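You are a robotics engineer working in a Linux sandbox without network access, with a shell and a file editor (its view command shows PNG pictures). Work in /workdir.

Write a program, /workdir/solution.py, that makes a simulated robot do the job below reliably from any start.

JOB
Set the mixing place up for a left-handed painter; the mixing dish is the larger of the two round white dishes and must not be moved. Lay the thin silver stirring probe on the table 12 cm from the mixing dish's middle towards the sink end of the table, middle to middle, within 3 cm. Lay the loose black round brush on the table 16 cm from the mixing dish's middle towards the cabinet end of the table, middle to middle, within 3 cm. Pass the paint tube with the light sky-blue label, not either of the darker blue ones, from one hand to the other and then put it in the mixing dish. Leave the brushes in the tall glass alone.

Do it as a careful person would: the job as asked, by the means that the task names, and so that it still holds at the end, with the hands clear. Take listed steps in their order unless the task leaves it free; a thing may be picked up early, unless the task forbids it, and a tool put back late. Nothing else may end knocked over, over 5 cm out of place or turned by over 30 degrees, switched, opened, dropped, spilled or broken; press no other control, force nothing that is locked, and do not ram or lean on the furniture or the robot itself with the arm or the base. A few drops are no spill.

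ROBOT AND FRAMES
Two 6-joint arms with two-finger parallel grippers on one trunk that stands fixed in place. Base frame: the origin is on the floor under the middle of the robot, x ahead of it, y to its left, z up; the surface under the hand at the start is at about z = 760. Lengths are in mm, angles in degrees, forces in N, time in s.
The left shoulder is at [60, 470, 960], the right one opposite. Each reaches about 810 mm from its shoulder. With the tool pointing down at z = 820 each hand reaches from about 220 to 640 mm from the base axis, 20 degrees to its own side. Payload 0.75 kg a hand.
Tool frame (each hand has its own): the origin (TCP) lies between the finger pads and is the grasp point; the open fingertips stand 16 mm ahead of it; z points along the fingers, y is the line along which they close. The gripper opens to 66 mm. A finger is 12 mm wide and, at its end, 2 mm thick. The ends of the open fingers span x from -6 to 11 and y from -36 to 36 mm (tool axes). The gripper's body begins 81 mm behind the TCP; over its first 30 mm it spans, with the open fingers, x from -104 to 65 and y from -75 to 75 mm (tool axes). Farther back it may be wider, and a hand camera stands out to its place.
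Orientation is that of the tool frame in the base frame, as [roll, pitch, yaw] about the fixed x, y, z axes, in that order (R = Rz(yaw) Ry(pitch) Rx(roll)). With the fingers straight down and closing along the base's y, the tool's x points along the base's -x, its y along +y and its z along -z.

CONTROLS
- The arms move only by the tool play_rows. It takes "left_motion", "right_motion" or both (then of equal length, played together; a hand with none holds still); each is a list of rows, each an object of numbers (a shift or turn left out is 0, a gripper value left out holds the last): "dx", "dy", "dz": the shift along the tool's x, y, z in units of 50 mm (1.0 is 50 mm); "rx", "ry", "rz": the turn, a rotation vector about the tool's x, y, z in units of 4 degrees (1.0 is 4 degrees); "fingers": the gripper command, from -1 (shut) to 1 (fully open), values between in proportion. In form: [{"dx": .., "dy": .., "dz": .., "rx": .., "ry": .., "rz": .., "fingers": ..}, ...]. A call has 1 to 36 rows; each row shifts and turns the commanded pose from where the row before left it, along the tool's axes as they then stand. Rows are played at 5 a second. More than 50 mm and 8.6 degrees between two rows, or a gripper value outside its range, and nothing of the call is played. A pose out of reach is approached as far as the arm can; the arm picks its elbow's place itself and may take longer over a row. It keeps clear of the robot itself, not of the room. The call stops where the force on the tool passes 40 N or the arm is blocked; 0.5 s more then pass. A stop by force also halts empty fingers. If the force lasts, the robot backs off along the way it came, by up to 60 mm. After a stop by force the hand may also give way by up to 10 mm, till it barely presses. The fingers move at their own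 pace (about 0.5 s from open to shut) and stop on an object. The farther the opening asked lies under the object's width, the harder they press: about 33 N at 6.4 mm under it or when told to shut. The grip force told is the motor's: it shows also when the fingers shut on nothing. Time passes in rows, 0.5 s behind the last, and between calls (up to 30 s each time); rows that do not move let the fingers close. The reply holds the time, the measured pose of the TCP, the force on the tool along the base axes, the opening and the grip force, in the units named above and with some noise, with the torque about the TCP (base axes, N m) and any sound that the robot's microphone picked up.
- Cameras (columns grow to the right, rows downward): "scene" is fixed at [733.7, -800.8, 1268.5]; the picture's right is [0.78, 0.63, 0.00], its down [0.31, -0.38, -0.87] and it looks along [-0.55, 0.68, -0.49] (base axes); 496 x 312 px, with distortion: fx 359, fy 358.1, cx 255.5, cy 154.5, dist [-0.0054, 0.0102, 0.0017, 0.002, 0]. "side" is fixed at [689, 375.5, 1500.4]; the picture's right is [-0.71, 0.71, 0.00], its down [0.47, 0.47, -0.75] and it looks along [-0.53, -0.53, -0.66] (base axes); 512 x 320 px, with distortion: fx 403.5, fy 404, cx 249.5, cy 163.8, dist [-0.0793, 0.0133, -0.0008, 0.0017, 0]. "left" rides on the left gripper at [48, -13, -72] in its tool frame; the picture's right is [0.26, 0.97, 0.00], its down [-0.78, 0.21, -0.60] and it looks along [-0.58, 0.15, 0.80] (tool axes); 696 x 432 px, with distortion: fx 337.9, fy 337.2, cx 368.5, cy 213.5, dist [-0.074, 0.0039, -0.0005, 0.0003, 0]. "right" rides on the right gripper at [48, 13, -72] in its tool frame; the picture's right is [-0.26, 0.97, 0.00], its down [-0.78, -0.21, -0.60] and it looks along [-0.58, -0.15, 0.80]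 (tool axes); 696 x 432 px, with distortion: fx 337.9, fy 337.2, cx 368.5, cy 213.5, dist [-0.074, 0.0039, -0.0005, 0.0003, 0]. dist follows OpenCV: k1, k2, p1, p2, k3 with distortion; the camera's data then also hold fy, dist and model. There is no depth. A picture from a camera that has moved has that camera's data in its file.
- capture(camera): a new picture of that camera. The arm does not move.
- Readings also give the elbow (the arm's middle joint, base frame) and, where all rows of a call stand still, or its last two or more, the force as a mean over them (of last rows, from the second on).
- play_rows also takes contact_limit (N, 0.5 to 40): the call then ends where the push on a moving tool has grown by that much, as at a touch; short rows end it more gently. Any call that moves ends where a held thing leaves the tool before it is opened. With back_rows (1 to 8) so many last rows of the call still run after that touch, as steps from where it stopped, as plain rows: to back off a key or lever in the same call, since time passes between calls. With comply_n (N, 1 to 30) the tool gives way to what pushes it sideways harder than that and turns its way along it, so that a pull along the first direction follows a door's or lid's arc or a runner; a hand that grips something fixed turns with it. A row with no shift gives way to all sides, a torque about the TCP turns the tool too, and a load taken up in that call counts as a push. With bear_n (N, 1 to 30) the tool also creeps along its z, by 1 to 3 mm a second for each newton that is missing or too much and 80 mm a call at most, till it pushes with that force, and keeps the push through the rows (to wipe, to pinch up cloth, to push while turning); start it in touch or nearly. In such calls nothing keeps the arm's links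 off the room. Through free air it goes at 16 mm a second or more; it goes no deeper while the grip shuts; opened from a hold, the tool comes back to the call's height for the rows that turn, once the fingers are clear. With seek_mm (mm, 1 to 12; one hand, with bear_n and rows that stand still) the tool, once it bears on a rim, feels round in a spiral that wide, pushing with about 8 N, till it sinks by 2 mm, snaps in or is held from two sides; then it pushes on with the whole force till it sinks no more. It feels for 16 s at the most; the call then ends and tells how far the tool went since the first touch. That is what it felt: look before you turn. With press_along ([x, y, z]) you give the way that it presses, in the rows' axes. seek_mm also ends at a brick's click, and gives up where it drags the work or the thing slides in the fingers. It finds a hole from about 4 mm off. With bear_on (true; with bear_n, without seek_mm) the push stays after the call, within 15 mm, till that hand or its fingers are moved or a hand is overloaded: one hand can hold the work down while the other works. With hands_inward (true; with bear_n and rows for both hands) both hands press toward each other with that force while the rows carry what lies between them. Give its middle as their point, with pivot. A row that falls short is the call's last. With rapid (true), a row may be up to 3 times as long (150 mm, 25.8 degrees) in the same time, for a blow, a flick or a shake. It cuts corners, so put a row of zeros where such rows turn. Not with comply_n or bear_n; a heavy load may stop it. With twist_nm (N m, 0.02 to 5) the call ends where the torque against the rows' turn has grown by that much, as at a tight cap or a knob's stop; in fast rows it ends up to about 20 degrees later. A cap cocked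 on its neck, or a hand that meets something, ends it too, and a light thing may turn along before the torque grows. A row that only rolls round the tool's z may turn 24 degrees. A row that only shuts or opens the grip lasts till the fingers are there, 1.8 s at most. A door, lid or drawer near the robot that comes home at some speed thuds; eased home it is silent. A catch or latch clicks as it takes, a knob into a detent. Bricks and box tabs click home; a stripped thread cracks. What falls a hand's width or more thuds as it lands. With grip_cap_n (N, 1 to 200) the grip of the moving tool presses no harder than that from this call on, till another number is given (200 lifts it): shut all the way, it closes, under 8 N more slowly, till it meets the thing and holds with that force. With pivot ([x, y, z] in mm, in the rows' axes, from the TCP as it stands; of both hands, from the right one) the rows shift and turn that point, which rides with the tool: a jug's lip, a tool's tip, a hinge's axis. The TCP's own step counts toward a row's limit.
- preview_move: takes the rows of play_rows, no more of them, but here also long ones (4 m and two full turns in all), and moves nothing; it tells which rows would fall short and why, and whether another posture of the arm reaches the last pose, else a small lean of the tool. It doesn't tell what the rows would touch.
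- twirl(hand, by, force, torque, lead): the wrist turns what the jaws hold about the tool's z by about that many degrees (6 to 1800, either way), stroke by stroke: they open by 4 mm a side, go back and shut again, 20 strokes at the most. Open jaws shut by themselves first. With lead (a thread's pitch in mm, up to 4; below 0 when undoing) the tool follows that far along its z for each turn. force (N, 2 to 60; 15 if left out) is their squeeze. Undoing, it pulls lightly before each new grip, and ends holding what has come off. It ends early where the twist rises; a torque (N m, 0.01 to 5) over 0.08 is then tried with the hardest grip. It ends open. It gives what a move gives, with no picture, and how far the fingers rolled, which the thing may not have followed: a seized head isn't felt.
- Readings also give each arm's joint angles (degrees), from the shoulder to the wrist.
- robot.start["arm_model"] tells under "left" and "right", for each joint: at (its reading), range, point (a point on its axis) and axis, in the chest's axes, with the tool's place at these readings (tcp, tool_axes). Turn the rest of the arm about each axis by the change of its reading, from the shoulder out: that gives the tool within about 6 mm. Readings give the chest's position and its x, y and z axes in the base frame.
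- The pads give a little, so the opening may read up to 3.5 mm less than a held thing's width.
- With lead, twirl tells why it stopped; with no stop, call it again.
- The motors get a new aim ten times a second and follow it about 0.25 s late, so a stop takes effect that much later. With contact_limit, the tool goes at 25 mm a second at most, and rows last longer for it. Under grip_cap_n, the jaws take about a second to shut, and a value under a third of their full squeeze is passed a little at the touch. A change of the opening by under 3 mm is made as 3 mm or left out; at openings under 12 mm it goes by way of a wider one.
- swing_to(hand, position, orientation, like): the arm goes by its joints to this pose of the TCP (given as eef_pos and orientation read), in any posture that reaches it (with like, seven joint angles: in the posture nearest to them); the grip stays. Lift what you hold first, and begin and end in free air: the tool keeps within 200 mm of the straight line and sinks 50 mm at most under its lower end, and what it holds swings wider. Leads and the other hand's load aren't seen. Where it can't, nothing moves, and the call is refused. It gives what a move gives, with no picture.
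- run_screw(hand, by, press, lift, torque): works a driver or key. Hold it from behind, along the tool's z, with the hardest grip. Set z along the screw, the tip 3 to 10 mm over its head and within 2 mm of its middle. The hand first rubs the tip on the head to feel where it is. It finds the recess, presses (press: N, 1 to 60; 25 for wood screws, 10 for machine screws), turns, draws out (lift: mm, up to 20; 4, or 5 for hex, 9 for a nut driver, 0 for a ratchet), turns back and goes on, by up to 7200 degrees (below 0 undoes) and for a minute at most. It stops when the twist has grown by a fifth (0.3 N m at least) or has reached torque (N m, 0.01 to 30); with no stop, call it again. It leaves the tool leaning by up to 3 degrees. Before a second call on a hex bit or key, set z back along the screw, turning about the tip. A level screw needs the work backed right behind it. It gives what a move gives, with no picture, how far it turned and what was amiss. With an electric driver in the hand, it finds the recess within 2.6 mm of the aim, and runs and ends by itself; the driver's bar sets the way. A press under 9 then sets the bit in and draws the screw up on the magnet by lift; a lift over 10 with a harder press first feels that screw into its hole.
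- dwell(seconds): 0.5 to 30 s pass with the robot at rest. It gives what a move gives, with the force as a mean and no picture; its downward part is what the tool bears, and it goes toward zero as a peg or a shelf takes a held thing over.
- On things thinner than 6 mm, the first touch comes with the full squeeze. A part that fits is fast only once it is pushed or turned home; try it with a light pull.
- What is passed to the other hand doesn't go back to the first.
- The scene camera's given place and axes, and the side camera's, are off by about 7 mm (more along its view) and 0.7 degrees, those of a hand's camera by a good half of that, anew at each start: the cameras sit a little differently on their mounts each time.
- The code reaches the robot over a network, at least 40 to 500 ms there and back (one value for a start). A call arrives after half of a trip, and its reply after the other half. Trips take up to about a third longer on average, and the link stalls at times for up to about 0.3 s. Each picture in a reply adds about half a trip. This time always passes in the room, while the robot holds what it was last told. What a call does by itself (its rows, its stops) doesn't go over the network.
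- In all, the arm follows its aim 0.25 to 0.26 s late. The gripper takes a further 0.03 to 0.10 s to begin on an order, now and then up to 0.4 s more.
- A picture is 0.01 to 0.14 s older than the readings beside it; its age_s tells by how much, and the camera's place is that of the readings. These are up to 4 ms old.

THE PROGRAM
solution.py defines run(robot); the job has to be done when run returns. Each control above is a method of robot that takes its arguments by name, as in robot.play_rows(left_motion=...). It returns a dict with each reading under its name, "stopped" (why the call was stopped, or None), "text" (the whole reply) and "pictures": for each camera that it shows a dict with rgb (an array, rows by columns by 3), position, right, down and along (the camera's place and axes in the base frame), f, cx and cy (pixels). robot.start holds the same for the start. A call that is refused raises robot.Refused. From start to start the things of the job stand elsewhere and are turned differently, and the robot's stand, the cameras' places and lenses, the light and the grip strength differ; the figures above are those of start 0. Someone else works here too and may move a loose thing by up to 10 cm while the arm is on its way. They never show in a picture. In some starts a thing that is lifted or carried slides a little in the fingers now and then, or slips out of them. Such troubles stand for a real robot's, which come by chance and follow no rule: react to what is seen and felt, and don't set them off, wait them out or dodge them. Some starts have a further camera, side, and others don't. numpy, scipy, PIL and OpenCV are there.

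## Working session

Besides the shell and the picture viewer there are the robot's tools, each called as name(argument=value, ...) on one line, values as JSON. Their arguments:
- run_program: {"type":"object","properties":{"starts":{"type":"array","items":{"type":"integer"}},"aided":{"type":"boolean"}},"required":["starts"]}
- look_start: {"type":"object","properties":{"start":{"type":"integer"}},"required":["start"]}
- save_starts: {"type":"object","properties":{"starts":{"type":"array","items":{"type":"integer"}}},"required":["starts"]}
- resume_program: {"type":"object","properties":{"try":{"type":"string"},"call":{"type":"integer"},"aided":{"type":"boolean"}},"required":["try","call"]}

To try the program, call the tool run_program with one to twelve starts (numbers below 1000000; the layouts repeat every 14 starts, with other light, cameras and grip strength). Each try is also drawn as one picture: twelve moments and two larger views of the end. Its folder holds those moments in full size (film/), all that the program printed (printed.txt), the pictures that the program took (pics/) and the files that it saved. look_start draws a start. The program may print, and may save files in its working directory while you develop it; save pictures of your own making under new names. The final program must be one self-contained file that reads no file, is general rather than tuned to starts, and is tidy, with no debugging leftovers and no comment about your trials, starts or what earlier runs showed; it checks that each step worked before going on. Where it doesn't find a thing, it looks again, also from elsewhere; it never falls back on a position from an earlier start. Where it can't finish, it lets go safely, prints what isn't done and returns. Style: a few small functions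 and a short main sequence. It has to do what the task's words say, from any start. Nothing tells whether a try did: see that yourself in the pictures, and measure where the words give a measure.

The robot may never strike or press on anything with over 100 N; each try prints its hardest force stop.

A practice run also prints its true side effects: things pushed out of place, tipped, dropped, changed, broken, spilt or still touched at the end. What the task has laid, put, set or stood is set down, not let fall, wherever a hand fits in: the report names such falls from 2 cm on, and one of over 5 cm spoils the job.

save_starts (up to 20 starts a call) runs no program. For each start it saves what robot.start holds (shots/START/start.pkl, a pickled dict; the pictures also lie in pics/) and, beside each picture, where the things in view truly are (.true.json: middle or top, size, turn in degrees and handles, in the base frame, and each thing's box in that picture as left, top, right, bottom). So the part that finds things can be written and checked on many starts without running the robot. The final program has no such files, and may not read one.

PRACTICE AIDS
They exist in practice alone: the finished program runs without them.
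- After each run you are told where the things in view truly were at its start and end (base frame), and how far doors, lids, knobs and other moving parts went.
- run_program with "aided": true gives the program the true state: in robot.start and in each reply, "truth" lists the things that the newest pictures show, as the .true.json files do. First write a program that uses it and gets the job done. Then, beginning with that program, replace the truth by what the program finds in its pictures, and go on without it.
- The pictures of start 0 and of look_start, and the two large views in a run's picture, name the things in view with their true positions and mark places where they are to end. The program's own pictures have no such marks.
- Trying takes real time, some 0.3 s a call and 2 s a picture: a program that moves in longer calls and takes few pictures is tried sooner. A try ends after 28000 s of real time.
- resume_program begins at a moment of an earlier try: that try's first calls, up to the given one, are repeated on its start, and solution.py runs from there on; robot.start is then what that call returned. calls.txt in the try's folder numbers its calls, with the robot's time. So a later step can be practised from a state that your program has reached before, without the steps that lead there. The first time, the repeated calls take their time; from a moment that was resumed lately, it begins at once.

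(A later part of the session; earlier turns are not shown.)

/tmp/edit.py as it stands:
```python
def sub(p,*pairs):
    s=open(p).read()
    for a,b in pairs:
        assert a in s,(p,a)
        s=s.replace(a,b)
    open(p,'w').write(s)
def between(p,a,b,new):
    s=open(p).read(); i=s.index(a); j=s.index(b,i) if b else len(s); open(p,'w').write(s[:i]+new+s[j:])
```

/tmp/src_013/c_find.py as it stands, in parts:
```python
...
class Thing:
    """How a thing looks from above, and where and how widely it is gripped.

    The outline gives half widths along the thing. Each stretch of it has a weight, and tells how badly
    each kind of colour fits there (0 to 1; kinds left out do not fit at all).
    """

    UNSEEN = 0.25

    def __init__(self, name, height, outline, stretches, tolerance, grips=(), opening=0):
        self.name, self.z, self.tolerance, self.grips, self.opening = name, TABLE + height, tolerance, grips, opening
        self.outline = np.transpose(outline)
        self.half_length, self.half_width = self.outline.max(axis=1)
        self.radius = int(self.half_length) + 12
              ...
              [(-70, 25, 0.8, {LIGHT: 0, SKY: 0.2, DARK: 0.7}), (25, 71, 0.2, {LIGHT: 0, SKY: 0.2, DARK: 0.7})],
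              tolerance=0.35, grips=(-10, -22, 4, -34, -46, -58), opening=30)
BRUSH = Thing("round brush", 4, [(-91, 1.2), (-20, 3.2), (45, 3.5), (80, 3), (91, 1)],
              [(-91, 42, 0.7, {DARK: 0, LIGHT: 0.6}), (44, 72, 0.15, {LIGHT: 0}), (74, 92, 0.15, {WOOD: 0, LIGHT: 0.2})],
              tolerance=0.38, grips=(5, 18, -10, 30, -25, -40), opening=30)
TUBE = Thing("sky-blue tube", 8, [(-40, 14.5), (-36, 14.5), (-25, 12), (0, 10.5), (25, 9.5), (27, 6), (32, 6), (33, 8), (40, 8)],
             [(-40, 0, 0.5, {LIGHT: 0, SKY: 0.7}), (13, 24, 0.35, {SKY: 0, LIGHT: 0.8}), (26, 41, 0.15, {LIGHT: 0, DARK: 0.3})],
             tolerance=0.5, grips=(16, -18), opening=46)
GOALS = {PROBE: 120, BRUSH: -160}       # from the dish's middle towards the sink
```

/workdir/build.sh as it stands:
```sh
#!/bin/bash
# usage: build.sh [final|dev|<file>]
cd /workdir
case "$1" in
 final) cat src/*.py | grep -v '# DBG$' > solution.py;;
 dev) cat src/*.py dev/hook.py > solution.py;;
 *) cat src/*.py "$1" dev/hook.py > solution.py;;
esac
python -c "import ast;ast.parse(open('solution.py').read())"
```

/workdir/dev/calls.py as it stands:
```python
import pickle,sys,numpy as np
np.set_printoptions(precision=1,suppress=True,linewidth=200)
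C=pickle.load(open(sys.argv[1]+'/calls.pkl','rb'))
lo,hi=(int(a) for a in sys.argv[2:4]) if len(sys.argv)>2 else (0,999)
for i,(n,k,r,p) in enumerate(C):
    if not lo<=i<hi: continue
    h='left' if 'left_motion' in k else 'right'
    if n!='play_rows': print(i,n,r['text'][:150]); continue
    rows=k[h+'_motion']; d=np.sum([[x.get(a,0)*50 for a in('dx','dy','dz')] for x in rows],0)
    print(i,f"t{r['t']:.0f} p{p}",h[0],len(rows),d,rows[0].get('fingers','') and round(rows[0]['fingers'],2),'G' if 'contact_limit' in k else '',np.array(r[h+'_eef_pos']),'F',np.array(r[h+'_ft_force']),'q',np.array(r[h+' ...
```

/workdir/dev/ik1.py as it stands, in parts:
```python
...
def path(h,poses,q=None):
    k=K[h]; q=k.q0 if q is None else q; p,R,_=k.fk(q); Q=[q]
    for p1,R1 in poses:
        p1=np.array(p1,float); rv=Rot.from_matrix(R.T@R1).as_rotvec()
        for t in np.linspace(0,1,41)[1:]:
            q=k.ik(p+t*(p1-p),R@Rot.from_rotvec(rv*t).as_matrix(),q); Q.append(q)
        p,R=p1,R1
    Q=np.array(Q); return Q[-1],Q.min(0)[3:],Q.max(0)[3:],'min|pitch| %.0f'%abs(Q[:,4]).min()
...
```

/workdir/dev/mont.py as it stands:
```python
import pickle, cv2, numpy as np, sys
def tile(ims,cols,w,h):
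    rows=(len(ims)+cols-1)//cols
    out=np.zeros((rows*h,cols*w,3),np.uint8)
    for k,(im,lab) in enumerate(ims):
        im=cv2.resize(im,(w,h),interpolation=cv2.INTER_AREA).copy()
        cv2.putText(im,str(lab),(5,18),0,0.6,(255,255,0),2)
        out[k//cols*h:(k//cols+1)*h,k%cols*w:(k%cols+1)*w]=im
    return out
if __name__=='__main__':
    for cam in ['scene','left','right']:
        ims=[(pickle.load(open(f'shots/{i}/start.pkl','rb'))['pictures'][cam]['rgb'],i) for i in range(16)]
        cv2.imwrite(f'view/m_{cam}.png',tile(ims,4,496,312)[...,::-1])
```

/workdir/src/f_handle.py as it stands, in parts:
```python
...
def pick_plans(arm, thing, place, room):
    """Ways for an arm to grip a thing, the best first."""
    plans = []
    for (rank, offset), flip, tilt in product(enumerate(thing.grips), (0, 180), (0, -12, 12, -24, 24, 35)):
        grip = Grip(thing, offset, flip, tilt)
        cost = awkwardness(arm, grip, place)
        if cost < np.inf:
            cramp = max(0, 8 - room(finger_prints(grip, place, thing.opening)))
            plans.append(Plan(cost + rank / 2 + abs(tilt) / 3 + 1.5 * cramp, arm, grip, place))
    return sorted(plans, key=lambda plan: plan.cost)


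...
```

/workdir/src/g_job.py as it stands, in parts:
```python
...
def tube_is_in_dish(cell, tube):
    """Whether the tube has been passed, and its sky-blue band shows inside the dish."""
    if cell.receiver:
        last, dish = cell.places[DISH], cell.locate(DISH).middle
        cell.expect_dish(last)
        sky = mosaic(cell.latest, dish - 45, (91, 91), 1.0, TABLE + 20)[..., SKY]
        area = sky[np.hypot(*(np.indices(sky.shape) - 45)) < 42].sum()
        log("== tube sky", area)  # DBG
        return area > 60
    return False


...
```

```bash
cd /workdir; python dev/calls.py runs/019_start253 92 108; ls runs/019_start253/pics | grep png | sed -n 33,41p | tr '\n' ' '; echo; ls runs/019_start246/pics | grep png | sed -n 33,42p | tr '\n' ' '
```

```text
92 t196 p30 r 1 [-0.   0.  -3.5]   [ 396.4 -280.1  777.3] F [ 0.6 -0.8  3.1] q [ 26.  113.1  39.6] 46.1 
93 t197 p30 r 1 [0 0 0] -1.0  [ 394.8 -281.   776.4] F [3.6 2.1 2.6] q [ 26.  113.3  39.6] 18.9 
94 t198 p30 r 2 [-11.5   2.8 -24. ]   [ 398.7 -279.1  787.9] F [ 4.6  2.2 -9.3] q [ 24.3 113.2  40.1] 18.9 
95 t200 p30 r 3 [  1.8  -1.4 -60.2]   [ 392.9 -282.   846.1] F [ 0.   0.1 -9.2] q [ 16.3 111.9  50.4] 18.9 
96 t202 p31 r 3 [ -1.5  -0.3 -52.1]   [ 393.2 -282.1  899.1] F [ 1.5 -0.6 -8.9] q [ 11.  107.8  60.1] 18.9 
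97 t207 p31 r 21 [-65.  151.1 147.9]   [289.9 -56.2 923.8] F [5.1 2.5 0. ] q [ 20.3 127.8  57.9] 18.9 
98 t208 p31 r 1 [13.6  4.3  0.4]   [286.3 -58.4 914.8] F [2.4 0.4 6.3] q [ 21.3 128.7  58.7] 18.9 
99 t209 p31 r 1 [4.3 0.8 0.6]   [284.8 -58.7 911.9] F [1.6 1.1 6.4] q [ 21.7 128.8  58.8] 18.9 
100 t216 p32 l 26 [-41.6 -28.  227.6]   [303.7  72.2 980.2] F [2.7 0.9 3.8] q [ 10.4 128.6  54.3] 66.0 
101 t219 p33 l 2 [-8.9  3.2 53.9]   [301.1  23.5 956.6] F [-6.7  9.5  2.2] q [ 17.9 122.   50.2] 66.0 
102 t220 p33 l 1 [ 5.2 -1.4  1.7]   [302.8  20.3 959.9] F [-8.3  8.   2.6] q [ 17.9 121.1  50. ] 66.0 
103 t223 p34 l 3 [ 0.5  1.  31.1]   [302.7  -9.9 956.1] F [-7.4 10.7  2.9] q [ 21.7 116.   48. ] 66.0 
104 t225 p34 l 6 [-2.7  0.1 28.7]  G [305.8 -37.6 947.9] F [-5.9 11.3  3.4] q [ 26.  110.3  45.9] 66.0 
105 t226 p34 l 1 [ 0.   0.  -1.2]   [306.1 -38.  948. ] F [-0.9  2.8  4.1] q [ 26.  110.3  45.9] 66.0 
106 t228 p35 l 1 [0 0 0] -1.0  [304.2 -39.1 946.9] F [-0.7  1.2  2.2] q [ 26.  110.3  45.5] 22.3 
107 t229 p35 r 1 [0 0 0] 1.0  [282.7 -60.1 907. ] F [-0.8 -1.   0.2] q [ 22.1 129.   58.8] 65.6 STOP
143_right.png 152_right.png 158_right.png 160_left.png 164_left.png 168_left.png 177_left.png 181_right.png 183_right.png 
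140_right.png 148_right.png 153_right.png 156_left.png 159_left.png 163_left.png 170_left.png 175_left.png 176_right.png 186_left.png 
```

```bash
cd /workdir; python - <<'E'
import sys; sys.path.insert(0,'dev')
from mont import *
ims=[]
for d,ns in(('253','152_right 158_right 164_left 168_left'),('246','148_right 153_right 159_left 163_left')):
    for n in ns.split(): ims.append((cv2.imread(f'runs/019_start{d}/pics/{n}.png')[0:400,150:600],d+' '+n))
cv2.imwrite('view/sheet.png',tile(ims,4,405,360))
E
```

```text
(no output)
```

View /workdir/view/sheet.png

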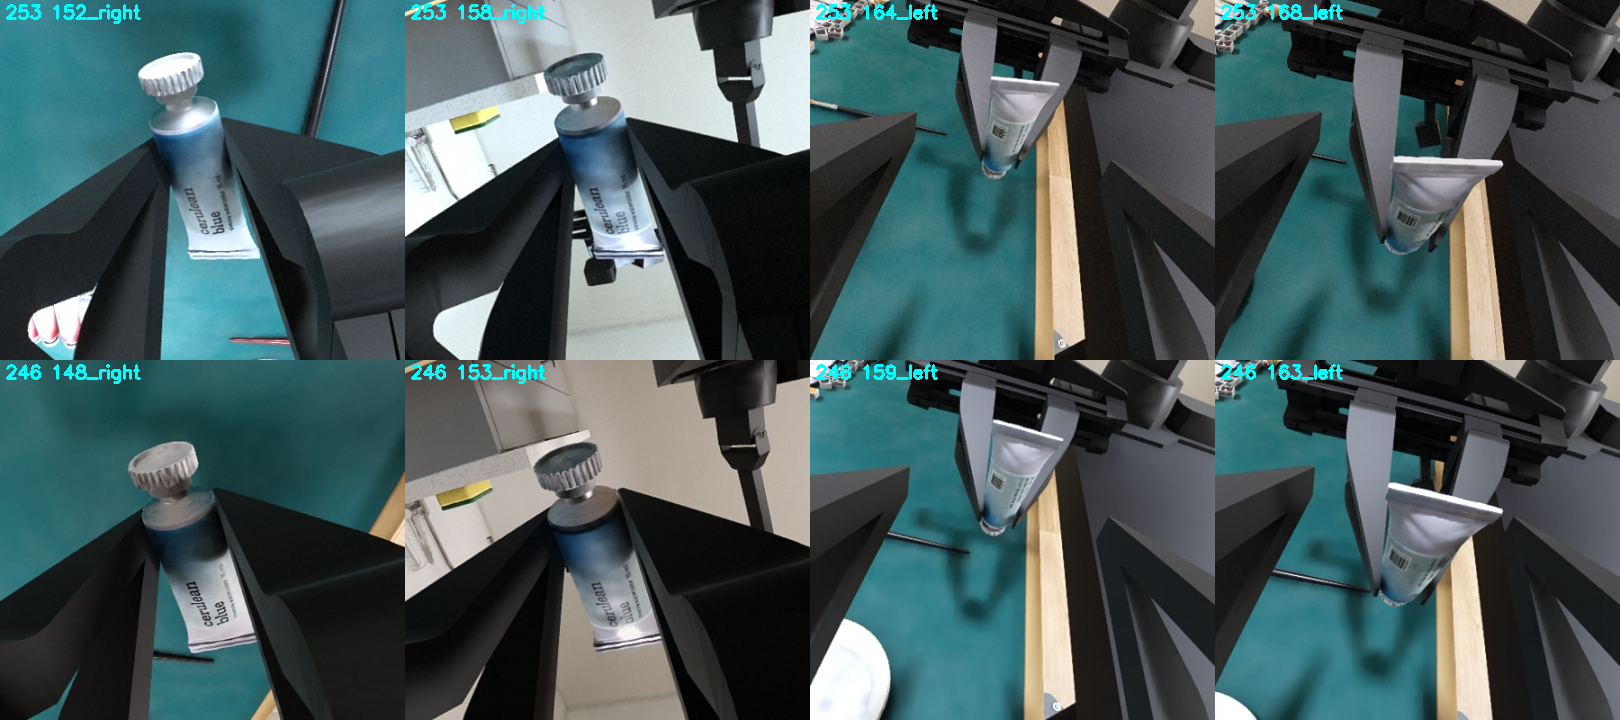

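```bash
cd /workdir; cat > /tmp/e4.py <<'E'
import sys; sys.path.insert(0,'/tmp')
from edit import *
sub('src/c_find.py',
 ("grips=(-10, -22, 4, -34, -46, -58), opening=30)","grips={-10: 0, -22: 0.5, 4: 1, -34: 1.5, -46: 2, -58: 2.5}, opening=30)"),
 ("grips=(5, 18, -10, 30, -25, -40), opening=30)","grips={5: 0, 18: 0.5, -10: 1, 30: 1.5, -25: 2, -40: 2.5}, opening=30)"),
 ("grips=(16, -18), opening=46)","grips={-15: 0, 19: 10}, opening=46)"),
 ("""    each kind of colour fits there (0 to 1; kinds left out do not fit at all).
""","""    each kind of colour fits there (0 to 1; kinds left out do not fit at all). The grips are places along
    the thing, each with a cost.
"""))
sub('src/f_handle.py',
 ("for (rank, offset), flip, tilt in product(enumerate(thing.grips), (0, 180)","for offset, flip, tilt in product(thing.grips, (0, 180)"),
 ("cost + rank / 2 + abs(tilt)","cost + thing.grips[offset] + abs(tilt)"))
sub('src/g_job.py',("return area > 60","return area > 40"))
E
python /tmp/e4.py; ./build.sh dev; python dev/t7.py 2>&1 | cut -c1-200; sed -n 1,30p dev/t8.py
```

```text
0 [326. -37.] 24 +++++++++-+++++++++++++- 7.3 (-15, 0, 0, 0) meeting 450 -50 0 12 25 (-15, 0, 0, 0)
      [  28.8   36.9   96.7  101.5   61.  -133.6] 0.0
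1 [429. -56.] 12 +++++++++++- 3.9 (-15, 180, 0, 0) meeting 290 -50 0 12 25 (-15, 180, 0, 0)
      [ 42.8  22.7 128.9 124.1  60.1  23.7] 0.0
2 [321.   8.] 24 +++++++++-+++++++++++++- 7.4 (-15, 0, 0, 0) meeting 410 -90 0 12 25 (-15, 0, 0, 0)
      [  26.5   30.1  110.8  103.3   64.1 -141.2] 0.0
3 [416. -44.] 24 ++++++++++-++++++++++++- 7.4 (-15, 0, 0, 0) meeting 290 -50 0 12 25 (-15, 0, 0, 0)
      [  43.    21.6  128.6  123.6   59.2 -155. ] 0.0
4 [476.  36.] 24 +++++++++++++-++++++++-+ 7.7 (-15, 180, 0, 0) meeting 370 -50 0 12 25 (-15, 180, 0, 0)
      [ 34.5  29.4 114.5 112.   60.4  33.9] 0.0
5 [411. -99.] 24 +++++++++++-+++++++++++- 7.8 (-15, 0, 0, 0) meeting 290 -50 0 12 32 (-15, 0, 0, 0)
      [  43.    21.5  128.7  123.5   59.2 -155. ] 0.0
6 [365.  30.] 24 +++++++++-+++++++++++++- 7.4 (-15, 0, 0, 0) meeting 490 -50 0 12 25 (-15, 0, 0, 0)
      [  26.5   42.    86.3   96.9   61.9 -127.2] 0.0
7 [464. -80.] 24 ++++++++++++++++++++++++ 2.4 (-15, 180, 0, 0) meeting 330 -50 0 24 39 (-15, 180, 0, 0)
      [ 39.5  19.7 120.3 104.7  46.8  42.8] 0.0
8 [374.  24.] 24 +++++++++++++-++++++++-+ 6.1 (-15, 180, 0, 0) meeting 490 -50 0 12 25 (-15, 180, 0, 0)
      [26.3 42.8 86.4 97.4 62.1 51.7] 0.0
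9 [371. -80.] 12 +++++++++++- 2.4 (-15, 180, 0, 0) meeting 490 -50 0 12 25 (-15, 180, 0, 0)
      [26.4 42.8 86.5 97.4 62.1 51.7] 0.0
10 [315.  18.] 24 +++++++++++++-++++++++-+ 5.6 (-15, 180, 0, 0) meeting 410 -50 0 12 25 (-15, 180, 0, 0)
      [ 31.3  33.4 106.  106.7  60.8  39.5] 0.0
11 [435.  69.] 24 ++++++++++++-++++++++++- 5.9 (-15, 0, 0, 0) meeting 290 -50 0 12 25 (-15, 0, 0, 0)
      [  43.    21.5  128.6  123.6   59.1 -154.9] 0.0
12 [418.  53.] 12 +++++++++++- 2.6 (-15, 180, 0, 0) meeting 290 -50 0 12 25 (-15, 180, 0, 0)
      [ 42.7  22.7 128.9 124.   60.1  23.7] 0.0
13 [468.  -2.] 24 +++++++++-+++++++++++++- 5.7 (-15, 0, 0, 0) meeting 370 -90 0 12 25 (-15, 0, 0, 0)
      [  29.4   26.   119.3  107.9   63.6 -146.4] 0.0
import sys; sys.path.insert(0,'/workdir/dev')
from cache import *
S=load('a_head','b_view','c_find','d_arm','e_cell','f_handle','g_job')
class R: pass
for st in range(14):
    r=R(); r.start=pickle.load(open(f'shots/{st}/start.pkl','rb')); c=S.Cell(r); T=truth(st)
    c.ground[:215,:,0]=1; c.ground[:52]=0
    d=np.array(T['mixing dish']['centre'][:2]); c.places[S.DISH]=S.Place(d,0)
    for th,n,o in((S.PROBE,'stirring probe',0),(S.BRUSH,'round brush',0),(S.TUBE,'cerulean blue tube',90)):
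        c.places[th]=S.Place(np.array(T[n]['centre'][:2]),T[n]['yaw']+o)
    t0=time.time()
    pl=[p for a in c.arms for p in S.pick_plans(a,S.PROBE,c.places[S.PROBE],c.room(S.PROBE,[0,1]))[:1]]
    c.right.load=S.Grip(S.PROBE,-10,0,0); p=S.relay_plan(c,c.right)
    t1=time.time(); room=c.room(S.PROBE,[0]); g=S.lay_plan(c.left,c.right.load,S.goal_places(S.PROBE,c.goal(S.PROBE),room),room)
    print(st,d,[(q.arm.name,round(q.cost,1),q.grip[1:4]) for q in pl],'relay',p.place,round(p.cost,1),round(t1-t0,1),'goal',g.place,g.lean,round(g.cost,1),round(time.time()-t1,2))
for a in c.arms:
    for sh in((0,0,0),(50,60,-20)): print(a.name,[a.reaches(np.add(p[:3],sh),S.attitude(*p[3:])) for p in c.SURVEY[a.name]])
```

```bash
cd /workdir; sed -i 's/grips={-15: 0, 19: 10}/grips={-15: 0, 17: 10}/' src/c_find.py; ./build.sh dev
```

```text
(no output)
```

run_program(starts=[112,113,114,115,116,117,118,120,122,124,125], aided=true)

```text
start 112: the program ran to its end; ended at 295 s after 168 calls; force stops 0; side effects: none; picture: runs/020_start112/film.png
truly, at the start (base frame, mm): stirring probe middle [365.0, -151.0, 764.0], turned 0.0 degrees; painting table middle [600.0, -500.0, 380.0], turned -90.0 degrees; round brush middle [334.0, -480.0, 764.0], turned 0.0 degrees; cerulean blue tube middle [479.0, -298.0, 768.0], turned -102.0 degrees; mixing dish middle [326.0, -37.0, 773.0], turned -90.0 degrees; cerulean blue tube cap middle [515.0, -306.0, 770.0], turned -102.0 degrees; quinacridone gold half pan middle [548.0, -440.0, 765.0], turned 12.0 degrees; quinacridone burnt orange half pan middle [564.0, -425.0, 765.0], turned -56.0 degrees; arylide yellow deep half pan middle [567.0, -383.0, 765.0], turned 4.0 degrees; naphthol red half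 pan middle [558.0, -470.0, 765.0], turned -92.0 degrees; quinacridone red half pan middle [566.0, -451.0, 765.0], turned -98.0 degrees; alizarin crimson half pan middle [558.0, -491.0, 765.0], turned -91.0 degrees; ultramarine blue half pan middle [557.0, -518.0, 765.0], turned -84.0 degrees; french ultramarine half pan middle [553.0, -542.0, 765.0], turned -84.0 degrees; quinacridone burnt orange tube middle [617.0, -428.0, 768.0], turned -97.0 degrees; quinacridone red tube middle [614.0, -450.0, 768.0], turned -97.0 degrees
truly, at the end (base frame, mm): stirring probe middle [325.0, 85.0, 763.0], turned 1.0 degrees; painting table middle [600.0, -500.0, 380.0], turned -90.0 degrees; round brush middle [324.0, -195.0, 764.0], turned -14.0 degrees; cerulean blue tube middle [330.0, -38.0, 777.0], turned -152.0 degrees; mixing dish middle [326.0, -37.0, 773.0], turned -90.0 degrees; sponge middle [570.0, 397.0, 926.0]; arylide yellow deep half pan middle [567.0, -383.0, 765.0], turned 4.0 degrees; quinacridone gold half pan middle [548.0, -440.0, 765.0], turned 12.0 degrees; cerulean blue tube cap middle [312.0, -6.0, 775.0], turned -152.0 degrees; quinacridone burnt orange half pan middle [564.0, -425.0, 765.0], turned -56.0 degrees; quinacridone red half pan middle [566.0, -451.0, 765.0], turned -98.0 degrees; naphthol red half pan middle [558.0, -470.0, 765.0], turned -92.0 degrees; alizarin crimson half pan middle [558.0, -491.0, 765.0], turned -91.0 degrees; ultramarine blue half pan middle [557.0, -518.0, 765.0], turned -84.0 degrees; arylide yellow deep tube middle [624.0, -387.0, 768.0], turned -105.0 degrees; quinacridone burnt orange tube middle [617.0, -428.0, 768.0], turned -97.0 degrees
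truly, parts that move: mister button slides from 0 (shut) to 6 (open) mm: -0 at the start, -0 to -0 on the way, -0 at the end; fan speed dial turns from 0 (shut) to 120 (open) degrees: 0 at the start, 0 to 0 on the way, 0 at the end; fan vanes turns from 0 (shut) to 180 (open) degrees: 0 at the start, 0 to 0 on the way, 0 at the end
The mixing place is set up.
cpu 55 pics 40 calls 128 t 295.1

start 113: the program ran to its end; ended at 244 s after 165 calls; force stops 0; side effects: none; picture: runs/020_start113/film.png
truly, at the start (base frame, mm): stirring probe middle [423.0, -211.0, 764.0], turned 0.0 degrees; painting table middle [600.0, -450.0, 380.0], turned -90.0 degrees; round brush middle [431.0, -389.0, 764.0], turned 0.0 degrees; cerulean blue tube middle [406.0, -281.0, 768.0], turned 106.0 degrees; mixing dish middle [429.0, -56.0, 773.0], turned -90.0 degrees; quinacridone gold half pan middle [548.0, -390.0, 765.0], turned 12.0 degrees; cerulean blue tube cap middle [370.0, -292.0, 770.0], turned 106.0 degrees; naphthol red half pan middle [558.0, -420.0, 765.0], turned -92.0 degrees; alizarin crimson half pan middle [558.0, -441.0, 765.0], turned -91.0 degrees; quinacridone burnt orange half pan middle [564.0, -375.0, 765.0], turned -56.0 degrees; quinacridone red half pan middle [566.0, -401.0, 765.0], turned -98.0 degrees; ultramarine blue half pan middle [557.0, -468.0, 765.0], turned -84.0 degrees; arylide yellow deep half pan middle [567.0, -333.0, 765.0], turned 4.0 degrees; french ultramarine half pan middle [553.0, -492.0, 765.0], turned -84.0 degrees; sap green half pan middle [555.0, -512.0, 765.0], turned -92.0 degrees; quinacridone gold tube middle [534.0, -544.0, 766.0], turned 3.0 degrees
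truly, at the end (base frame, mm): stirring probe middle [427.0, 69.0, 763.0], turned 0.0 degrees; painting table middle [600.0, -450.0, 380.0], turned -90.0 degrees; round brush middle [428.0, -216.0, 764.0], turned 0.0 degrees; cerulean blue tube middle [429.0, -51.0, 777.0], turned -147.0 degrees; mixing dish middle [427.0, -53.0, 773.0], turned -89.0 degrees; quinacridone gold half pan middle [548.0, -390.0, 765.0], turned 12.0 degrees; arylide yellow deep half pan middle [567.0, -333.0, 765.0], turned 4.0 degrees; quinacridone burnt orange half pan middle [564.0, -375.0, 765.0], turned -56.0 degrees; sponge middle [570.0, 447.0, 926.0]; quinacridone red half pan middle [566.0, -401.0, 765.0], turned -98.0 degrees; naphthol red half pan middle [558.0, -420.0, 765.0], turned -92.0 degrees; alizarin crimson half pan middle [558.0, -441.0, 765.0], turned -91.0 degrees; ultramarine blue half pan middle [557.0, -468.0, 765.0], turned -84.0 degrees; quinacridone burnt orange tube middle [617.0, -378.0, 768.0], turned -97.0 degrees; arylide yellow deep tube middle [624.0, -337.0, 768.0], turned -105.0 degrees; quinacridone red tube middle [614.0, -400.0, 768.0], turned -97.0 degrees
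truly, parts that move: mister button slides from 0 (shut) to 6 (open) mm: -0 at the start, -0 to -0 on the way, -0 at the end
The mixing place is set up.
cpu 56 pics 40 calls 125 t 244.3

start 114: the program ran to its end; ended at 247 s after 163 calls; force stops 0; side effects: none; picture: runs/020_start114/film.png
truly, at the start (base frame, mm): stirring probe middle [506.0, -148.0, 764.0], turned 0.0 degrees; painting table middle [600.0, -500.0, 380.0], turned -90.0 degrees; round brush middle [384.0, -376.0, 764.0], turned 0.0 degrees; cerulean blue tube middle [390.0, -284.0, 768.0], turned -30.0 degrees; mixing dish middle [321.0, 8.0, 773.0], turned -90.0 degrees; cerulean blue tube cap middle [409.0, -252.0, 770.0], turned -30.0 degrees; arylide yellow deep half pan middle [567.0, -383.0, 765.0], turned 4.0 degrees; quinacridone gold half pan middle [548.0, -440.0, 765.0], turned 12.0 degrees; quinacridone burnt orange half pan middle [564.0, -425.0, 765.0], turned -55.0 degrees; quinacridone red half pan middle [566.0, -450.0, 765.0], turned -98.0 degrees; naphthol red half pan middle [558.0, -470.0, 765.0], turned -92.0 degrees; alizarin crimson half pan middle [558.0, -491.0, 765.0], turned -91.0 degrees; arylide yellow deep tube middle [624.0, -386.0, 768.0], turned -105.0 degrees; quinacridone burnt orange tube middle [617.0, -428.0, 768.0], turned -97.0 degrees; quinacridone red tube middle [614.0, -450.0, 768.0], turned -97.0 degrees; ultramarine blue half pan middle [557.0, -518.0, 765.0], turned -84.0 degrees
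truly, at the end (base frame, mm): stirring probe middle [320.0, 130.0, 763.0], turned 0.0 degrees; painting table middle [600.0, -500.0, 380.0], turned -90.0 degrees; round brush middle [320.0, -155.0, 764.0], turned -30.0 degrees; cerulean blue tube middle [325.0, 6.0, 776.0], turned -150.0 degrees; mixing dish middle [321.0, 8.0, 773.0], turned -90.0 degrees; sponge middle [570.0, 397.0, 926.0]; cerulean blue tube cap middle [306.0, 38.0, 774.0], turned -150.0 degrees; arylide yellow deep half pan middle [567.0, -383.0, 765.0], turned 4.0 degrees; quinacridone gold half pan middle [548.0, -440.0, 765.0], turned 12.0 degrees; quinacridone burnt orange half pan middle [564.0, -425.0, 765.0], turned -55.0 degrees; quinacridone red half pan middle [566.0, -450.0, 765.0], turned -98.0 degrees; naphthol red half pan middle [558.0, -470.0, 765.0], turned -92.0 degrees; alizarin crimson half pan middle [558.0, -491.0, 765.0], turned -91.0 degrees; arylide yellow deep tube middle [624.0, -386.0, 768.0], turned -105.0 degrees; ultramarine blue half pan middle [557.0, -518.0, 765.0], turned -84.0 degrees; quinacridone burnt orange tube middle [617.0, -428.0, 768.0], turned -97.0 degrees
truly, parts that move: mister button slides from 0 (shut) to 6 (open) mm: -0 at the start, -0 to -0 on the way, -0 at the end
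The mixing place is set up.
cpu 57 pics 40 calls 123 t 247.4

start 115: the program ran to its end; ended at 293 s after 171 calls; force stops 0; side effects: none; picture: runs/020_start115/film.png
truly, at the start (base frame, mm): stirring probe middle [468.0, -179.0, 764.0], turned 0.0 degrees; painting table middle [650.0, -550.0, 380.0], turned -90.0 degrees; round brush middle [425.0, -472.0, 764.0], turned 0.0 degrees; cerulean blue tube middle [402.0, -543.0, 768.0], turned -156.0 degrees; mixing dish middle [416.0, -44.0, 773.0], turned -90.0 degrees; cerulean blue tube cap middle [417.0, -577.0, 770.0], turned -156.0 degrees; quinacridone gold half pan middle [598.0, -490.0, 765.0], turned 12.0 degrees; arylide yellow deep half pan middle [617.0, -433.0, 765.0], turned 4.0 degrees; quinacridone burnt orange half pan middle [614.0, -475.0, 765.0], turned -55.0 degrees; quinacridone red half pan middle [616.0, -500.0, 765.0], turned -98.0 degrees; mister button middle [745.0, 140.0, 871.0], slid to -0.0 (shut 0.0, open 6.0); naphthol red half pan middle [608.0, -520.0, 765.0], turned -92.0 degrees; mister pump head middle [745.0, 140.0, 813.0], turned -90.0 degrees; alizarin crimson half pan middle [608.0, -541.0, 765.0], turned -91.0 degrees; ultramarine blue half pan middle [607.0, -568.0, 765.0], turned -84.0 degrees; sponge middle [620.0, 347.0, 926.0]
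truly, at the end (base frame, mm): stirring probe middle [414.0, 83.0, 763.0], turned -180.0 degrees; painting table middle [650.0, -550.0, 380.0], turned -90.0 degrees; round brush middle [417.0, -206.0, 764.0], turned 0.0 degrees; cerulean blue tube middle [419.0, -47.0, 776.0], turned -145.0 degrees; mixing dish middle [416.0, -44.0, 773.0], turned -90.0 degrees; sponge middle [620.0, 347.0, 926.0]; arylide yellow deep half pan middle [617.0, -433.0, 765.0], turned 4.0 degrees; quinacridone gold half pan middle [598.0, -490.0, 765.0], turned 12.0 degrees; cerulean blue tube cap middle [398.0, -16.0, 773.0], turned -145.0 degrees; quinacridone burnt orange half pan middle [614.0, -475.0, 765.0], turned -55.0 degrees; quinacridone red half pan middle [616.0, -500.0, 765.0], turned -98.0 degrees; naphthol red half pan middle [608.0, -520.0, 765.0], turned -92.0 degrees; arylide yellow deep tube middle [674.0, -436.0, 768.0], turned -105.0 degrees; alizarin crimson half pan middle [608.0, -541.0, 765.0], turned -91.0 degrees; quinacridone burnt orange tube middle [667.0, -478.0, 768.0], turned -97.0 degrees; quinacridone red tube middle [664.0, -500.0, 768.0], turned -97.0 degrees
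truly, parts that move: mister button slides from 0 (shut) to 6 (open) mm: -0 at the start, -0 to -0 on the way, -0 at the end
The mixing place is set up.
cpu 54 pics 40 calls 131 t 293.1

start 116: the program ran to its end; ended at 248 s after 167 calls; force stops 0; side effects: none; picture: runs/020_start116/film.png
truly, at the start (base frame, mm): stirring probe middle [411.0, -276.0, 764.0], turned 0.0 degrees; painting table middle [600.0, -500.0, 380.0], turned -90.0 degrees; round brush middle [372.0, -516.0, 764.0], turned 0.0 degrees; cerulean blue tube middle [375.0, -444.0, 768.0], turned 176.0 degrees; mixing dish middle [476.0, 36.0, 773.0], turned -90.0 degrees; cerulean blue tube cap middle [372.0, -481.0, 770.0], turned 176.0 degrees; mister button middle [695.0, 190.0, 871.0], slid to -0.0 (shut 0.0, open 6.0); arylide yellow deep half pan middle [567.0, -383.0, 765.0], turned 4.0 degrees; mister pump head middle [695.0, 190.0, 813.0], turned -90.0 degrees; quinacridone gold half pan middle [548.0, -440.0, 765.0], turned 12.0 degrees; quinacridone burnt orange half pan middle [564.0, -425.0, 765.0], turned -56.0 degrees; sponge middle [570.0, 397.0, 926.0]; quinacridone red half pan middle [566.0, -451.0, 765.0], turned -98.0 degrees; water mister middle [695.0, 190.0, 808.0], turned -90.0 degrees; naphthol red half pan middle [558.0, -470.0, 765.0], turned -92.0 degrees; arylide yellow deep tube middle [624.0, -387.0, 768.0], turned -105.0 degrees
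truly, at the end (base frame, mm): stirring probe middle [473.0, 157.0, 763.0], turned -1.0 degrees; painting table middle [600.0, -500.0, 380.0], turned -90.0 degrees; round brush middle [473.0, -126.0, 764.0], turned 0.0 degrees; cerulean blue tube middle [478.0, 33.0, 776.0], turned -135.0 degrees; mixing dish middle [476.0, 36.0, 773.0], turned -90.0 degrees; sponge middle [570.0, 397.0, 926.0]; mister button middle [695.0, 190.0, 871.0], slid to -0.0 (shut 0.0, open 6.0); mister pump head middle [695.0, 190.0, 813.0], turned -90.0 degrees; arylide yellow deep half pan middle [567.0, -383.0, 765.0], turned 4.0 degrees; cerulean blue tube cap middle [452.0, 60.0, 774.0], turned -135.0 degrees; quinacridone gold half pan middle [548.0, -440.0, 765.0], turned 12.0 degrees; quinacridone burnt orange half pan middle [564.0, -425.0, 765.0], turned -56.0 degrees; water mister middle [695.0, 190.0, 808.0], turned -90.0 degrees; quinacridone red half pan middle [566.0, -451.0, 765.0], turned -98.0 degrees; arylide yellow deep tube middle [624.0, -387.0, 768.0], turned -105.0 degrees; naphthol red half pan middle [558.0, -470.0, 765.0], turned -92.0 degrees
truly, parts that move: mister button slides from 0 (shut) to 6 (open) mm: -0 at the start, -0 to -0 on the way, -0 at the end; fan speed dial turns from 0 (shut) to 120 (open) degrees: 0 at the start, 0 to 0 on the way, 0 at the end
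The mixing place is set up.
cpu 52 pics 40 calls 127 t 248.2

start 117: the program ran to its end; ended at 289 s after 163 calls; force stops 0; side effects: none; picture: runs/020_start117/film.png
truly, at the start (base frame, mm): stirring probe middle [464.0, -267.0, 763.0], turned 1.0 degrees; painting table middle [650.0, -550.0, 380.0], turned -90.0 degrees; round brush middle [450.0, -429.0, 764.0], turned 0.0 degrees; cerulean blue tube middle [455.0, -318.0, 768.0], turned -12.0 degrees; mixing dish middle [411.0, -99.0, 773.0], turned -90.0 degrees; cerulean blue tube cap middle [463.0, -282.0, 770.0], turned -12.0 degrees; arylide yellow deep half pan middle [617.0, -433.0, 765.0], turned 4.0 degrees; quinacridone gold half pan middle [598.0, -490.0, 765.0], turned 12.0 degrees; quinacridone burnt orange half pan middle [614.0, -475.0, 765.0], turned -55.0 degrees; quinacridone red half pan middle [616.0, -500.0, 765.0], turned -98.0 degrees; naphthol red half pan middle [608.0, -520.0, 765.0], turned -92.0 degrees; alizarin crimson half pan middle [608.0, -541.0, 765.0], turned -91.0 degrees; ultramarine blue half pan middle [607.0, -568.0, 765.0], turned -84.0 degrees
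truly, at the end (base frame, mm): stirring probe middle [413.0, 18.0, 763.0], turned -1.0 degrees; painting table middle [650.0, -550.0, 380.0], turned -90.0 degrees; round brush middle [409.0, -262.0, 764.0], turned 15.0 degrees; cerulean blue tube middle [415.0, -101.0, 776.0], turned -147.0 degrees; mixing dish middle [411.0, -99.0, 773.0], turned -90.0 degrees; sponge middle [620.0, 347.0, 926.0]; arylide yellow deep half pan middle [617.0, -433.0, 765.0], turned 4.0 degrees; quinacridone gold half pan middle [598.0, -490.0, 765.0], turned 12.0 degrees; quinacridone burnt orange half pan middle [614.0, -475.0, 765.0], turned -55.0 degrees; quinacridone red half pan middle [616.0, -500.0, 765.0], turned -98.0 degrees; naphthol red half pan middle [608.0, -520.0, 765.0], turned -92.0 degrees; alizarin crimson half pan middle [608.0, -541.0, 765.0], turned -91.0 degrees; cerulean blue tube cap middle [395.0, -69.0, 773.0], turned -147.0 degrees; arylide yellow deep tube middle [674.0, -436.0, 768.0], turned -105.0 degrees; ultramarine blue half pan middle [607.0, -568.0, 765.0], turned -84.0 degrees; quinacridone burnt orange tube middle [667.0, -478.0, 768.0], turned -97.0 degrees
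truly, parts that move: mister button slides from 0 (shut) to 6 (open) mm: -0 at the start, -0 to -0 on the way, -0 at the end
The mixing place is set up.
cpu 56 pics 40 calls 123 t 289.2

start 118: the program ran to its end; ended at 245 s after 165 calls; force stops 0; side effects: none; picture: runs/020_start118/film.png
truly, at the start (base frame, mm): stirring probe middle [379.0, -201.0, 764.0], turned 0.0 degrees; painting table middle [600.0, -500.0, 380.0], turned -90.0 degrees; round brush middle [363.0, -330.0, 764.0], turned 0.0 degrees; cerulean blue tube middle [450.0, -258.0, 768.0], turned -112.0 degrees; mixing dish middle [365.0, 30.0, 773.0], turned -90.0 degrees; cerulean blue tube cap middle [485.0, -272.0, 770.0], turned -112.0 degrees; arylide yellow deep half pan middle [567.0, -383.0, 765.0], turned 4.0 degrees; quinacridone gold half pan middle [548.0, -440.0, 765.0], turned 12.0 degrees; quinacridone burnt orange half pan middle [564.0, -425.0, 765.0], turned -56.0 degrees
truly, at the end (base frame, mm): stirring probe middle [366.0, 150.0, 763.0], turned -1.0 degrees; painting table middle [600.0, -500.0, 380.0], turned -90.0 degrees; round brush middle [363.0, -133.0, 764.0], turned 0.0 degrees; cerulean blue tube middle [368.0, 27.0, 776.0], turned -143.0 degrees; mixing dish middle [365.0, 30.0, 773.0], turned -90.0 degrees; sponge middle [570.0, 397.0, 926.0]; cerulean blue tube cap middle [346.0, 57.0, 773.0], turned -143.0 degrees; arylide yellow deep half pan middle [567.0, -383.0, 765.0], turned 4.0 degrees; quinacridone gold half pan middle [548.0, -440.0, 765.0], turned 12.0 degrees; quinacridone burnt orange half pan middle [564.0, -425.0, 765.0], turned -56.0 degrees; quinacridone red half pan middle [566.0, -451.0, 765.0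], turned -98.0 degrees; mister button middle [695.0, 190.0, 871.0], slid to -0.0 (shut 0.0, open 6.0); mister pump head middle [695.0, 190.0, 813.0], turned -90.0 degrees; arylide yellow deep tube middle [624.0, -387.0, 768.0], turned -105.0 degrees; quinacridone burnt orange tube middle [617.0, -428.0, 768.0], turned -97.0 degrees; quinacridone red tube middle [614.0, -450.0, 768.0], turned -97.0 degrees
truly, parts that move: mister button slides from 0 (shut) to 6 (open) mm: -0 at the start, -0 to -0 on the way, -0 at the end; fan speed dial turns from 0 (shut) to 120 (open) degrees: 0 at the start, 0 to 0 on the way, 0 at the end; fan vanes turns from 0 (shut) to 180 (open) degrees: 0 at the start, 0 to 0 on the way, 0 at the end
The mixing place is set up.
cpu 56 pics 40 calls 125 t 245.2

start 120: the program ran to its end; ended at 286 s after 166 calls; force stops 0; side effects: none; picture: runs/020_start120/film.png
truly, at the start (base frame, mm): stirring probe middle [464.0, -165.0, 764.0], turned 0.0 degrees; painting table middle [600.0, -500.0, 380.0], turned -90.0 degrees; round brush middle [455.0, -315.0, 764.0], turned 0.0 degrees; cerulean blue tube middle [325.0, -292.0, 768.0], turned -155.0 degrees; mixing dish middle [374.0, 24.0, 773.0], turned -90.0 degrees; cerulean blue tube cap middle [341.0, -325.0, 770.0], turned -155.0 degrees; arylide yellow deep half pan middle [567.0, -383.0, 765.0], turned 4.0 degrees; quinacridone gold half pan middle [548.0, -440.0, 765.0], turned 12.0 degrees; quinacridone burnt orange half pan middle [564.0, -425.0, 765.0], turned -55.0 degrees; quinacridone red half pan middle [566.0, -450.0, 765.0], turned -98.0 degrees; arylide yellow deep tube middle [624.0, -386.0, 768.0], turned -105.0 degrees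; naphthol red half pan middle [558.0, -470.0, 765.0], turned -92.0 degrees; flat brush middle [666.0, -200.0, 764.0], turned 88.0 degrees; quinacridone burnt orange tube middle [617.0, -428.0, 768.0], turned -97.0 degrees; quinacridone red tube middle [614.0, -450.0, 768.0], turned -97.0 degrees; arylide yellow deep tube cap middle [660.0, -396.0, 771.0], turned -105.0 degrees
truly, at the end (base frame, mm): stirring probe middle [377.0, 144.0, 763.0], turned 0.0 degrees; painting table middle [600.0, -500.0, 380.0], turned -90.0 degrees; round brush middle [374.0, -140.0, 764.0], turned 0.0 degrees; cerulean blue tube middle [373.0, 25.0, 777.0], turned -145.0 degrees; mixing dish middle [374.0, 24.0, 773.0], turned -90.0 degrees; sponge middle [570.0, 397.0, 926.0]; cerulean blue tube cap middle [352.0, 55.0, 784.0], turned -145.0 degrees; arylide yellow deep half pan middle [567.0, -383.0, 765.0], turned 4.0 degrees; quinacridone gold half pan middle [548.0, -440.0, 765.0], turned 12.0 degrees; quinacridone burnt orange half pan middle [564.0, -425.0, 765.0], turned -55.0 degrees; quinacridone red half pan middle [566.0, -450.0, 765.0], turned -98.0 degrees; naphthol red half pan middle [558.0, -470.0, 765.0], turned -92.0 degrees; mister button middle [695.0, 190.0, 871.0], slid to -0.0 (shut 0.0, open 6.0); mister pump head middle [695.0, 190.0, 813.0], turned -90.0 degrees; alizarin crimson half pan middle [558.0, -491.0, 765.0], turned -91.0 degrees; arylide yellow deep tube middle [624.0, -386.0, 768.0], turned -105.0 degrees
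truly, parts that move: mister button slides from 0 (shut) to 6 (open) mm: -0 at the start, -0 to -0 on the way, -0 at the end
The mixing place is set up.
cpu 56 pics 40 calls 126 t 285.9

start 122: the program ran to its end; ended at 304 s after 164 calls; force stops 0; side effects: none; picture: runs/020_start122/film.png
truly, at the start (base frame, mm): stirring probe middle [335.0, -187.0, 764.0], turned 0.0 degrees; painting table middle [600.0, -500.0, 380.0], turned -90.0 degrees; round brush middle [335.0, -280.0, 764.0], turned 0.0 degrees; cerulean blue tube middle [228.0, -332.0, 768.0], turned 47.0 degrees; mixing dish middle [315.0, 18.0, 773.0], turned -90.0 degrees; arylide yellow deep half pan middle [567.0, -383.0, 765.0], turned 4.0 degrees; quinacridone gold half pan middle [548.0, -440.0, 765.0], turned 12.0 degrees; quinacridone burnt orange half pan middle [564.0, -425.0, 765.0], turned -56.0 degrees; quinacridone red half pan middle [566.0, -451.0, 765.0], turned -98.0 degrees; naphthol red half pan middle [558.0, -470.0, 765.0], turned -92.0 degrees; arylide yellow deep tube middle [624.0, -387.0, 768.0], turned -105.0 degrees; quinacridone burnt orange tube middle [617.0, -428.0, 768.0], turned -97.0 degrees; alizarin crimson half pan middle [558.0, -491.0, 765.0], turned -91.0 degrees; quinacridone red tube middle [614.0, -450.0, 768.0], turned -97.0 degrees; naphthol red tube middle [612.0, -473.0, 768.0], turned -96.0 degrees; arylide yellow deep tube cap middle [660.0, -396.0, 771.0], turned -105.0 degrees
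truly, at the end (base frame, mm): stirring probe middle [314.0, 139.0, 763.0], turned 0.0 degrees; painting table middle [600.0, -500.0, 380.0], turned -90.0 degrees; round brush middle [315.0, -142.0, 764.0], turned 45.0 degrees; cerulean blue tube middle [313.0, 20.0, 776.0], turned -155.0 degrees; mixing dish middle [315.0, 19.0, 773.0], turned -90.0 degrees; sponge middle [570.0, 397.0, 926.0]; cerulean blue tube cap middle [298.0, 53.0, 784.0], turned -155.0 degrees; arylide yellow deep half pan middle [567.0, -383.0, 765.0], turned 4.0 degrees; quinacridone gold half pan middle [548.0, -440.0, 765.0], turned 12.0 degrees; naphthol red half pan middle [558.0, -470.0, 765.0], turned -92.0 degrees; alizarin crimson half pan middle [558.0, -491.0, 765.0], turned -91.0 degrees; ultramarine blue half pan middle [557.0, -518.0, 765.0], turned -84.0 degrees
truly, parts that move: mister button slides from 0 (shut) to 6 (open) mm: -0 at the start, -0 to -0 on the way, -0 at the end; fan speed dial turns from 0 (shut) to 120 (open) degrees: 0 at the start, 0 to 0 on the way, 0 at the end; fan vanes turns from 0 (shut) to 180 (open) degrees: 0 at the start, 0 to 0 on the way, 0 at the end
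The mixing place is set up.
cpu 54 pics 40 calls 124 t 303.3

start 124: the program ran to its end; ended at 276 s after 169 calls; force stops 0; side effects: none; picture: runs/020_start124/film.png
truly, at the start (base frame, mm): stirring probe middle [422.0, -149.0, 764.0], turned 0.0 degrees; painting table middle [600.0, -450.0, 380.0], turned -90.0 degrees; round brush middle [315.0, -251.0, 764.0], turned 0.0 degrees; cerulean blue tube middle [287.0, -193.0, 768.0], turned 157.0 degrees; mixing dish middle [418.0, 53.0, 773.0], turned -90.0 degrees; cerulean blue tube cap middle [272.0, -228.0, 770.0], turned 157.0 degrees; arylide yellow deep half pan middle [567.0, -333.0, 765.0], turned 4.0 degrees; quinacridone gold half pan middle [548.0, -390.0, 765.0], turned 12.0 degrees; quinacridone burnt orange half pan middle [564.0, -375.0, 765.0], turned -56.0 degrees; quinacridone red half pan middle [566.0, -401.0, 765.0], turned -98.0 degrees; naphthol red half pan middle [558.0, -420.0, 765.0], turned -92.0 degrees; alizarin crimson half pan middle [558.0, -441.0, 765.0], turned -91.0 degrees; arylide yellow deep tube middle [624.0, -337.0, 768.0], turned -105.0 degrees; quinacridone burnt orange tube middle [617.0, -378.0, 768.0], turned -97.0 degrees; quinacridone red tube middle [614.0, -400.0, 768.0], turned -97.0 degrees; ultramarine blue half pan middle [557.0, -468.0, 765.0], turned -84.0 degrees
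truly, at the end (base frame, mm): stirring probe middle [416.0, 176.0, 763.0], turned 0.0 degrees; painting table middle [600.0, -450.0, 380.0], turned -90.0 degrees; round brush middle [418.0, -109.0, 764.0], turned 0.0 degrees; cerulean blue tube middle [421.0, 51.0, 776.0], turned -138.0 degrees; mixing dish middle [418.0, 53.0, 773.0], turned -90.0 degrees; sponge middle [570.0, 447.0, 926.0]; cerulean blue tube cap middle [397.0, 79.0, 773.0], turned -138.0 degrees; arylide yellow deep half pan middle [567.0, -333.0, 765.0], turned 4.0 degrees; quinacridone gold half pan middle [548.0, -390.0, 765.0], turned 12.0 degrees; mister button middle [695.0, 240.0, 871.0], slid to -0.0 (shut 0.0, open 6.0); quinacridone burnt orange half pan middle [564.0, -375.0, 765.0], turned -56.0 degrees; mister pump head middle [695.0, 240.0, 813.0], turned -90.0 degrees; quinacridone red half pan middle [566.0, -401.0, 765.0], turned -98.0 degrees; naphthol red half pan middle [558.0, -420.0, 765.0], turned -92.0 degrees; alizarin crimson half pan middle [558.0, -441.0, 765.0], turned -91.0 degrees; water mister middle [695.0, 240.0, 808.0], turned -90.0 degrees
truly, parts that move: mister button slides from 0 (shut) to 6 (open) mm: -0 at the start, -0 to -0 on the way, -0 at the end
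The mixing place is set up.
cpu 56 pics 40 calls 129 t 276.1

start 125: the program ran to its end; ended at 272 s after 186 calls; force stops 0; side effects: none; picture: runs/020_start125/film.png
truly, at the start (base frame, mm): stirring probe middle [397.0, -260.0, 764.0], turned 0.0 degrees; painting table middle [650.0, -500.0, 380.0], turned -90.0 degrees; round brush middle [330.0, -523.0, 764.0], turned 0.0 degrees; cerulean blue tube middle [484.0, -254.0, 768.0], turned -14.0 degrees; mixing dish middle [468.0, -2.0, 773.0], turned -90.0 degrees; cerulean blue tube cap middle [493.0, -218.0, 770.0], turned -14.0 degrees; quinacridone gold half pan middle [598.0, -440.0, 765.0], turned 12.0 degrees; naphthol red half pan middle [608.0, -470.0, 765.0], turned -92.0 degrees; alizarin crimson half pan middle [608.0, -491.0, 765.0], turned -91.0 degrees; ultramarine blue half pan middle [607.0, -518.0, 765.0], turned -84.0 degrees; quinacridone burnt orange half pan middle [614.0, -425.0, 765.0], turned -56.0 degrees; quinacridone red half pan middle [616.0, -451.0, 765.0], turned -98.0 degrees; quinacridone gold tube middle [584.0, -594.0, 766.0], turned 3.0 degrees; french ultramarine half pan middle [603.0, -542.0, 765.0], turned -84.0 degrees; arylide yellow deep half pan middle [617.0, -383.0, 765.0], turned 4.0 degrees; sap green half pan middle [605.0, -562.0, 765.0], turned -92.0 degrees
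truly, at the end (base frame, mm): stirring probe middle [469.0, 119.0, 763.0], turned 179.0 degrees; painting table middle [650.0, -500.0, 380.0], turned -90.0 degrees; round brush middle [463.0, -164.0, 764.0], turned -1.0 degrees; cerulean blue tube middle [466.0, 2.0, 776.0], turned -139.0 degrees; mixing dish middle [467.0, 0.0, 773.0], turned -90.0 degrees; sponge middle [620.0, 397.0, 926.0]; arylide yellow deep half pan middle [617.0, -383.0, 765.0], turned 4.0 degrees; quinacridone gold half pan middle [598.0, -440.0, 765.0], turned 12.0 degrees; quinacridone burnt orange half pan middle [614.0, -425.0, 765.0], turned -56.0 degrees; cerulean blue tube cap middle [441.0, 28.0, 785.0], turned -139.0 degrees; quinacridone red half pan middle [616.0, -451.0, 765.0], turned -98.0 degrees; naphthol red half pan middle [608.0, -470.0, 765.0], turned -92.0 degrees; alizarin crimson half pan middle [608.0, -491.0, 765.0], turned -91.0 degrees; arylide yellow deep tube middle [674.0, -387.0, 768.0], turned -105.0 degrees; mister button middle [745.0, 190.0, 871.0], slid to -0.0 (shut 0.0, open 6.0); quinacridone burnt orange tube middle [667.0, -428.0, 768.0], turned -97.0 degrees
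truly, parts that move: mister button slides from 0 (shut) to 6 (open) mm: -0 at the start, -0 to -0 on the way, -0 at the end
stirring probe: the fingers missed the stirring probe
The mixing place is set up.
cpu 60 pics 42 calls 144 t 271.8
```

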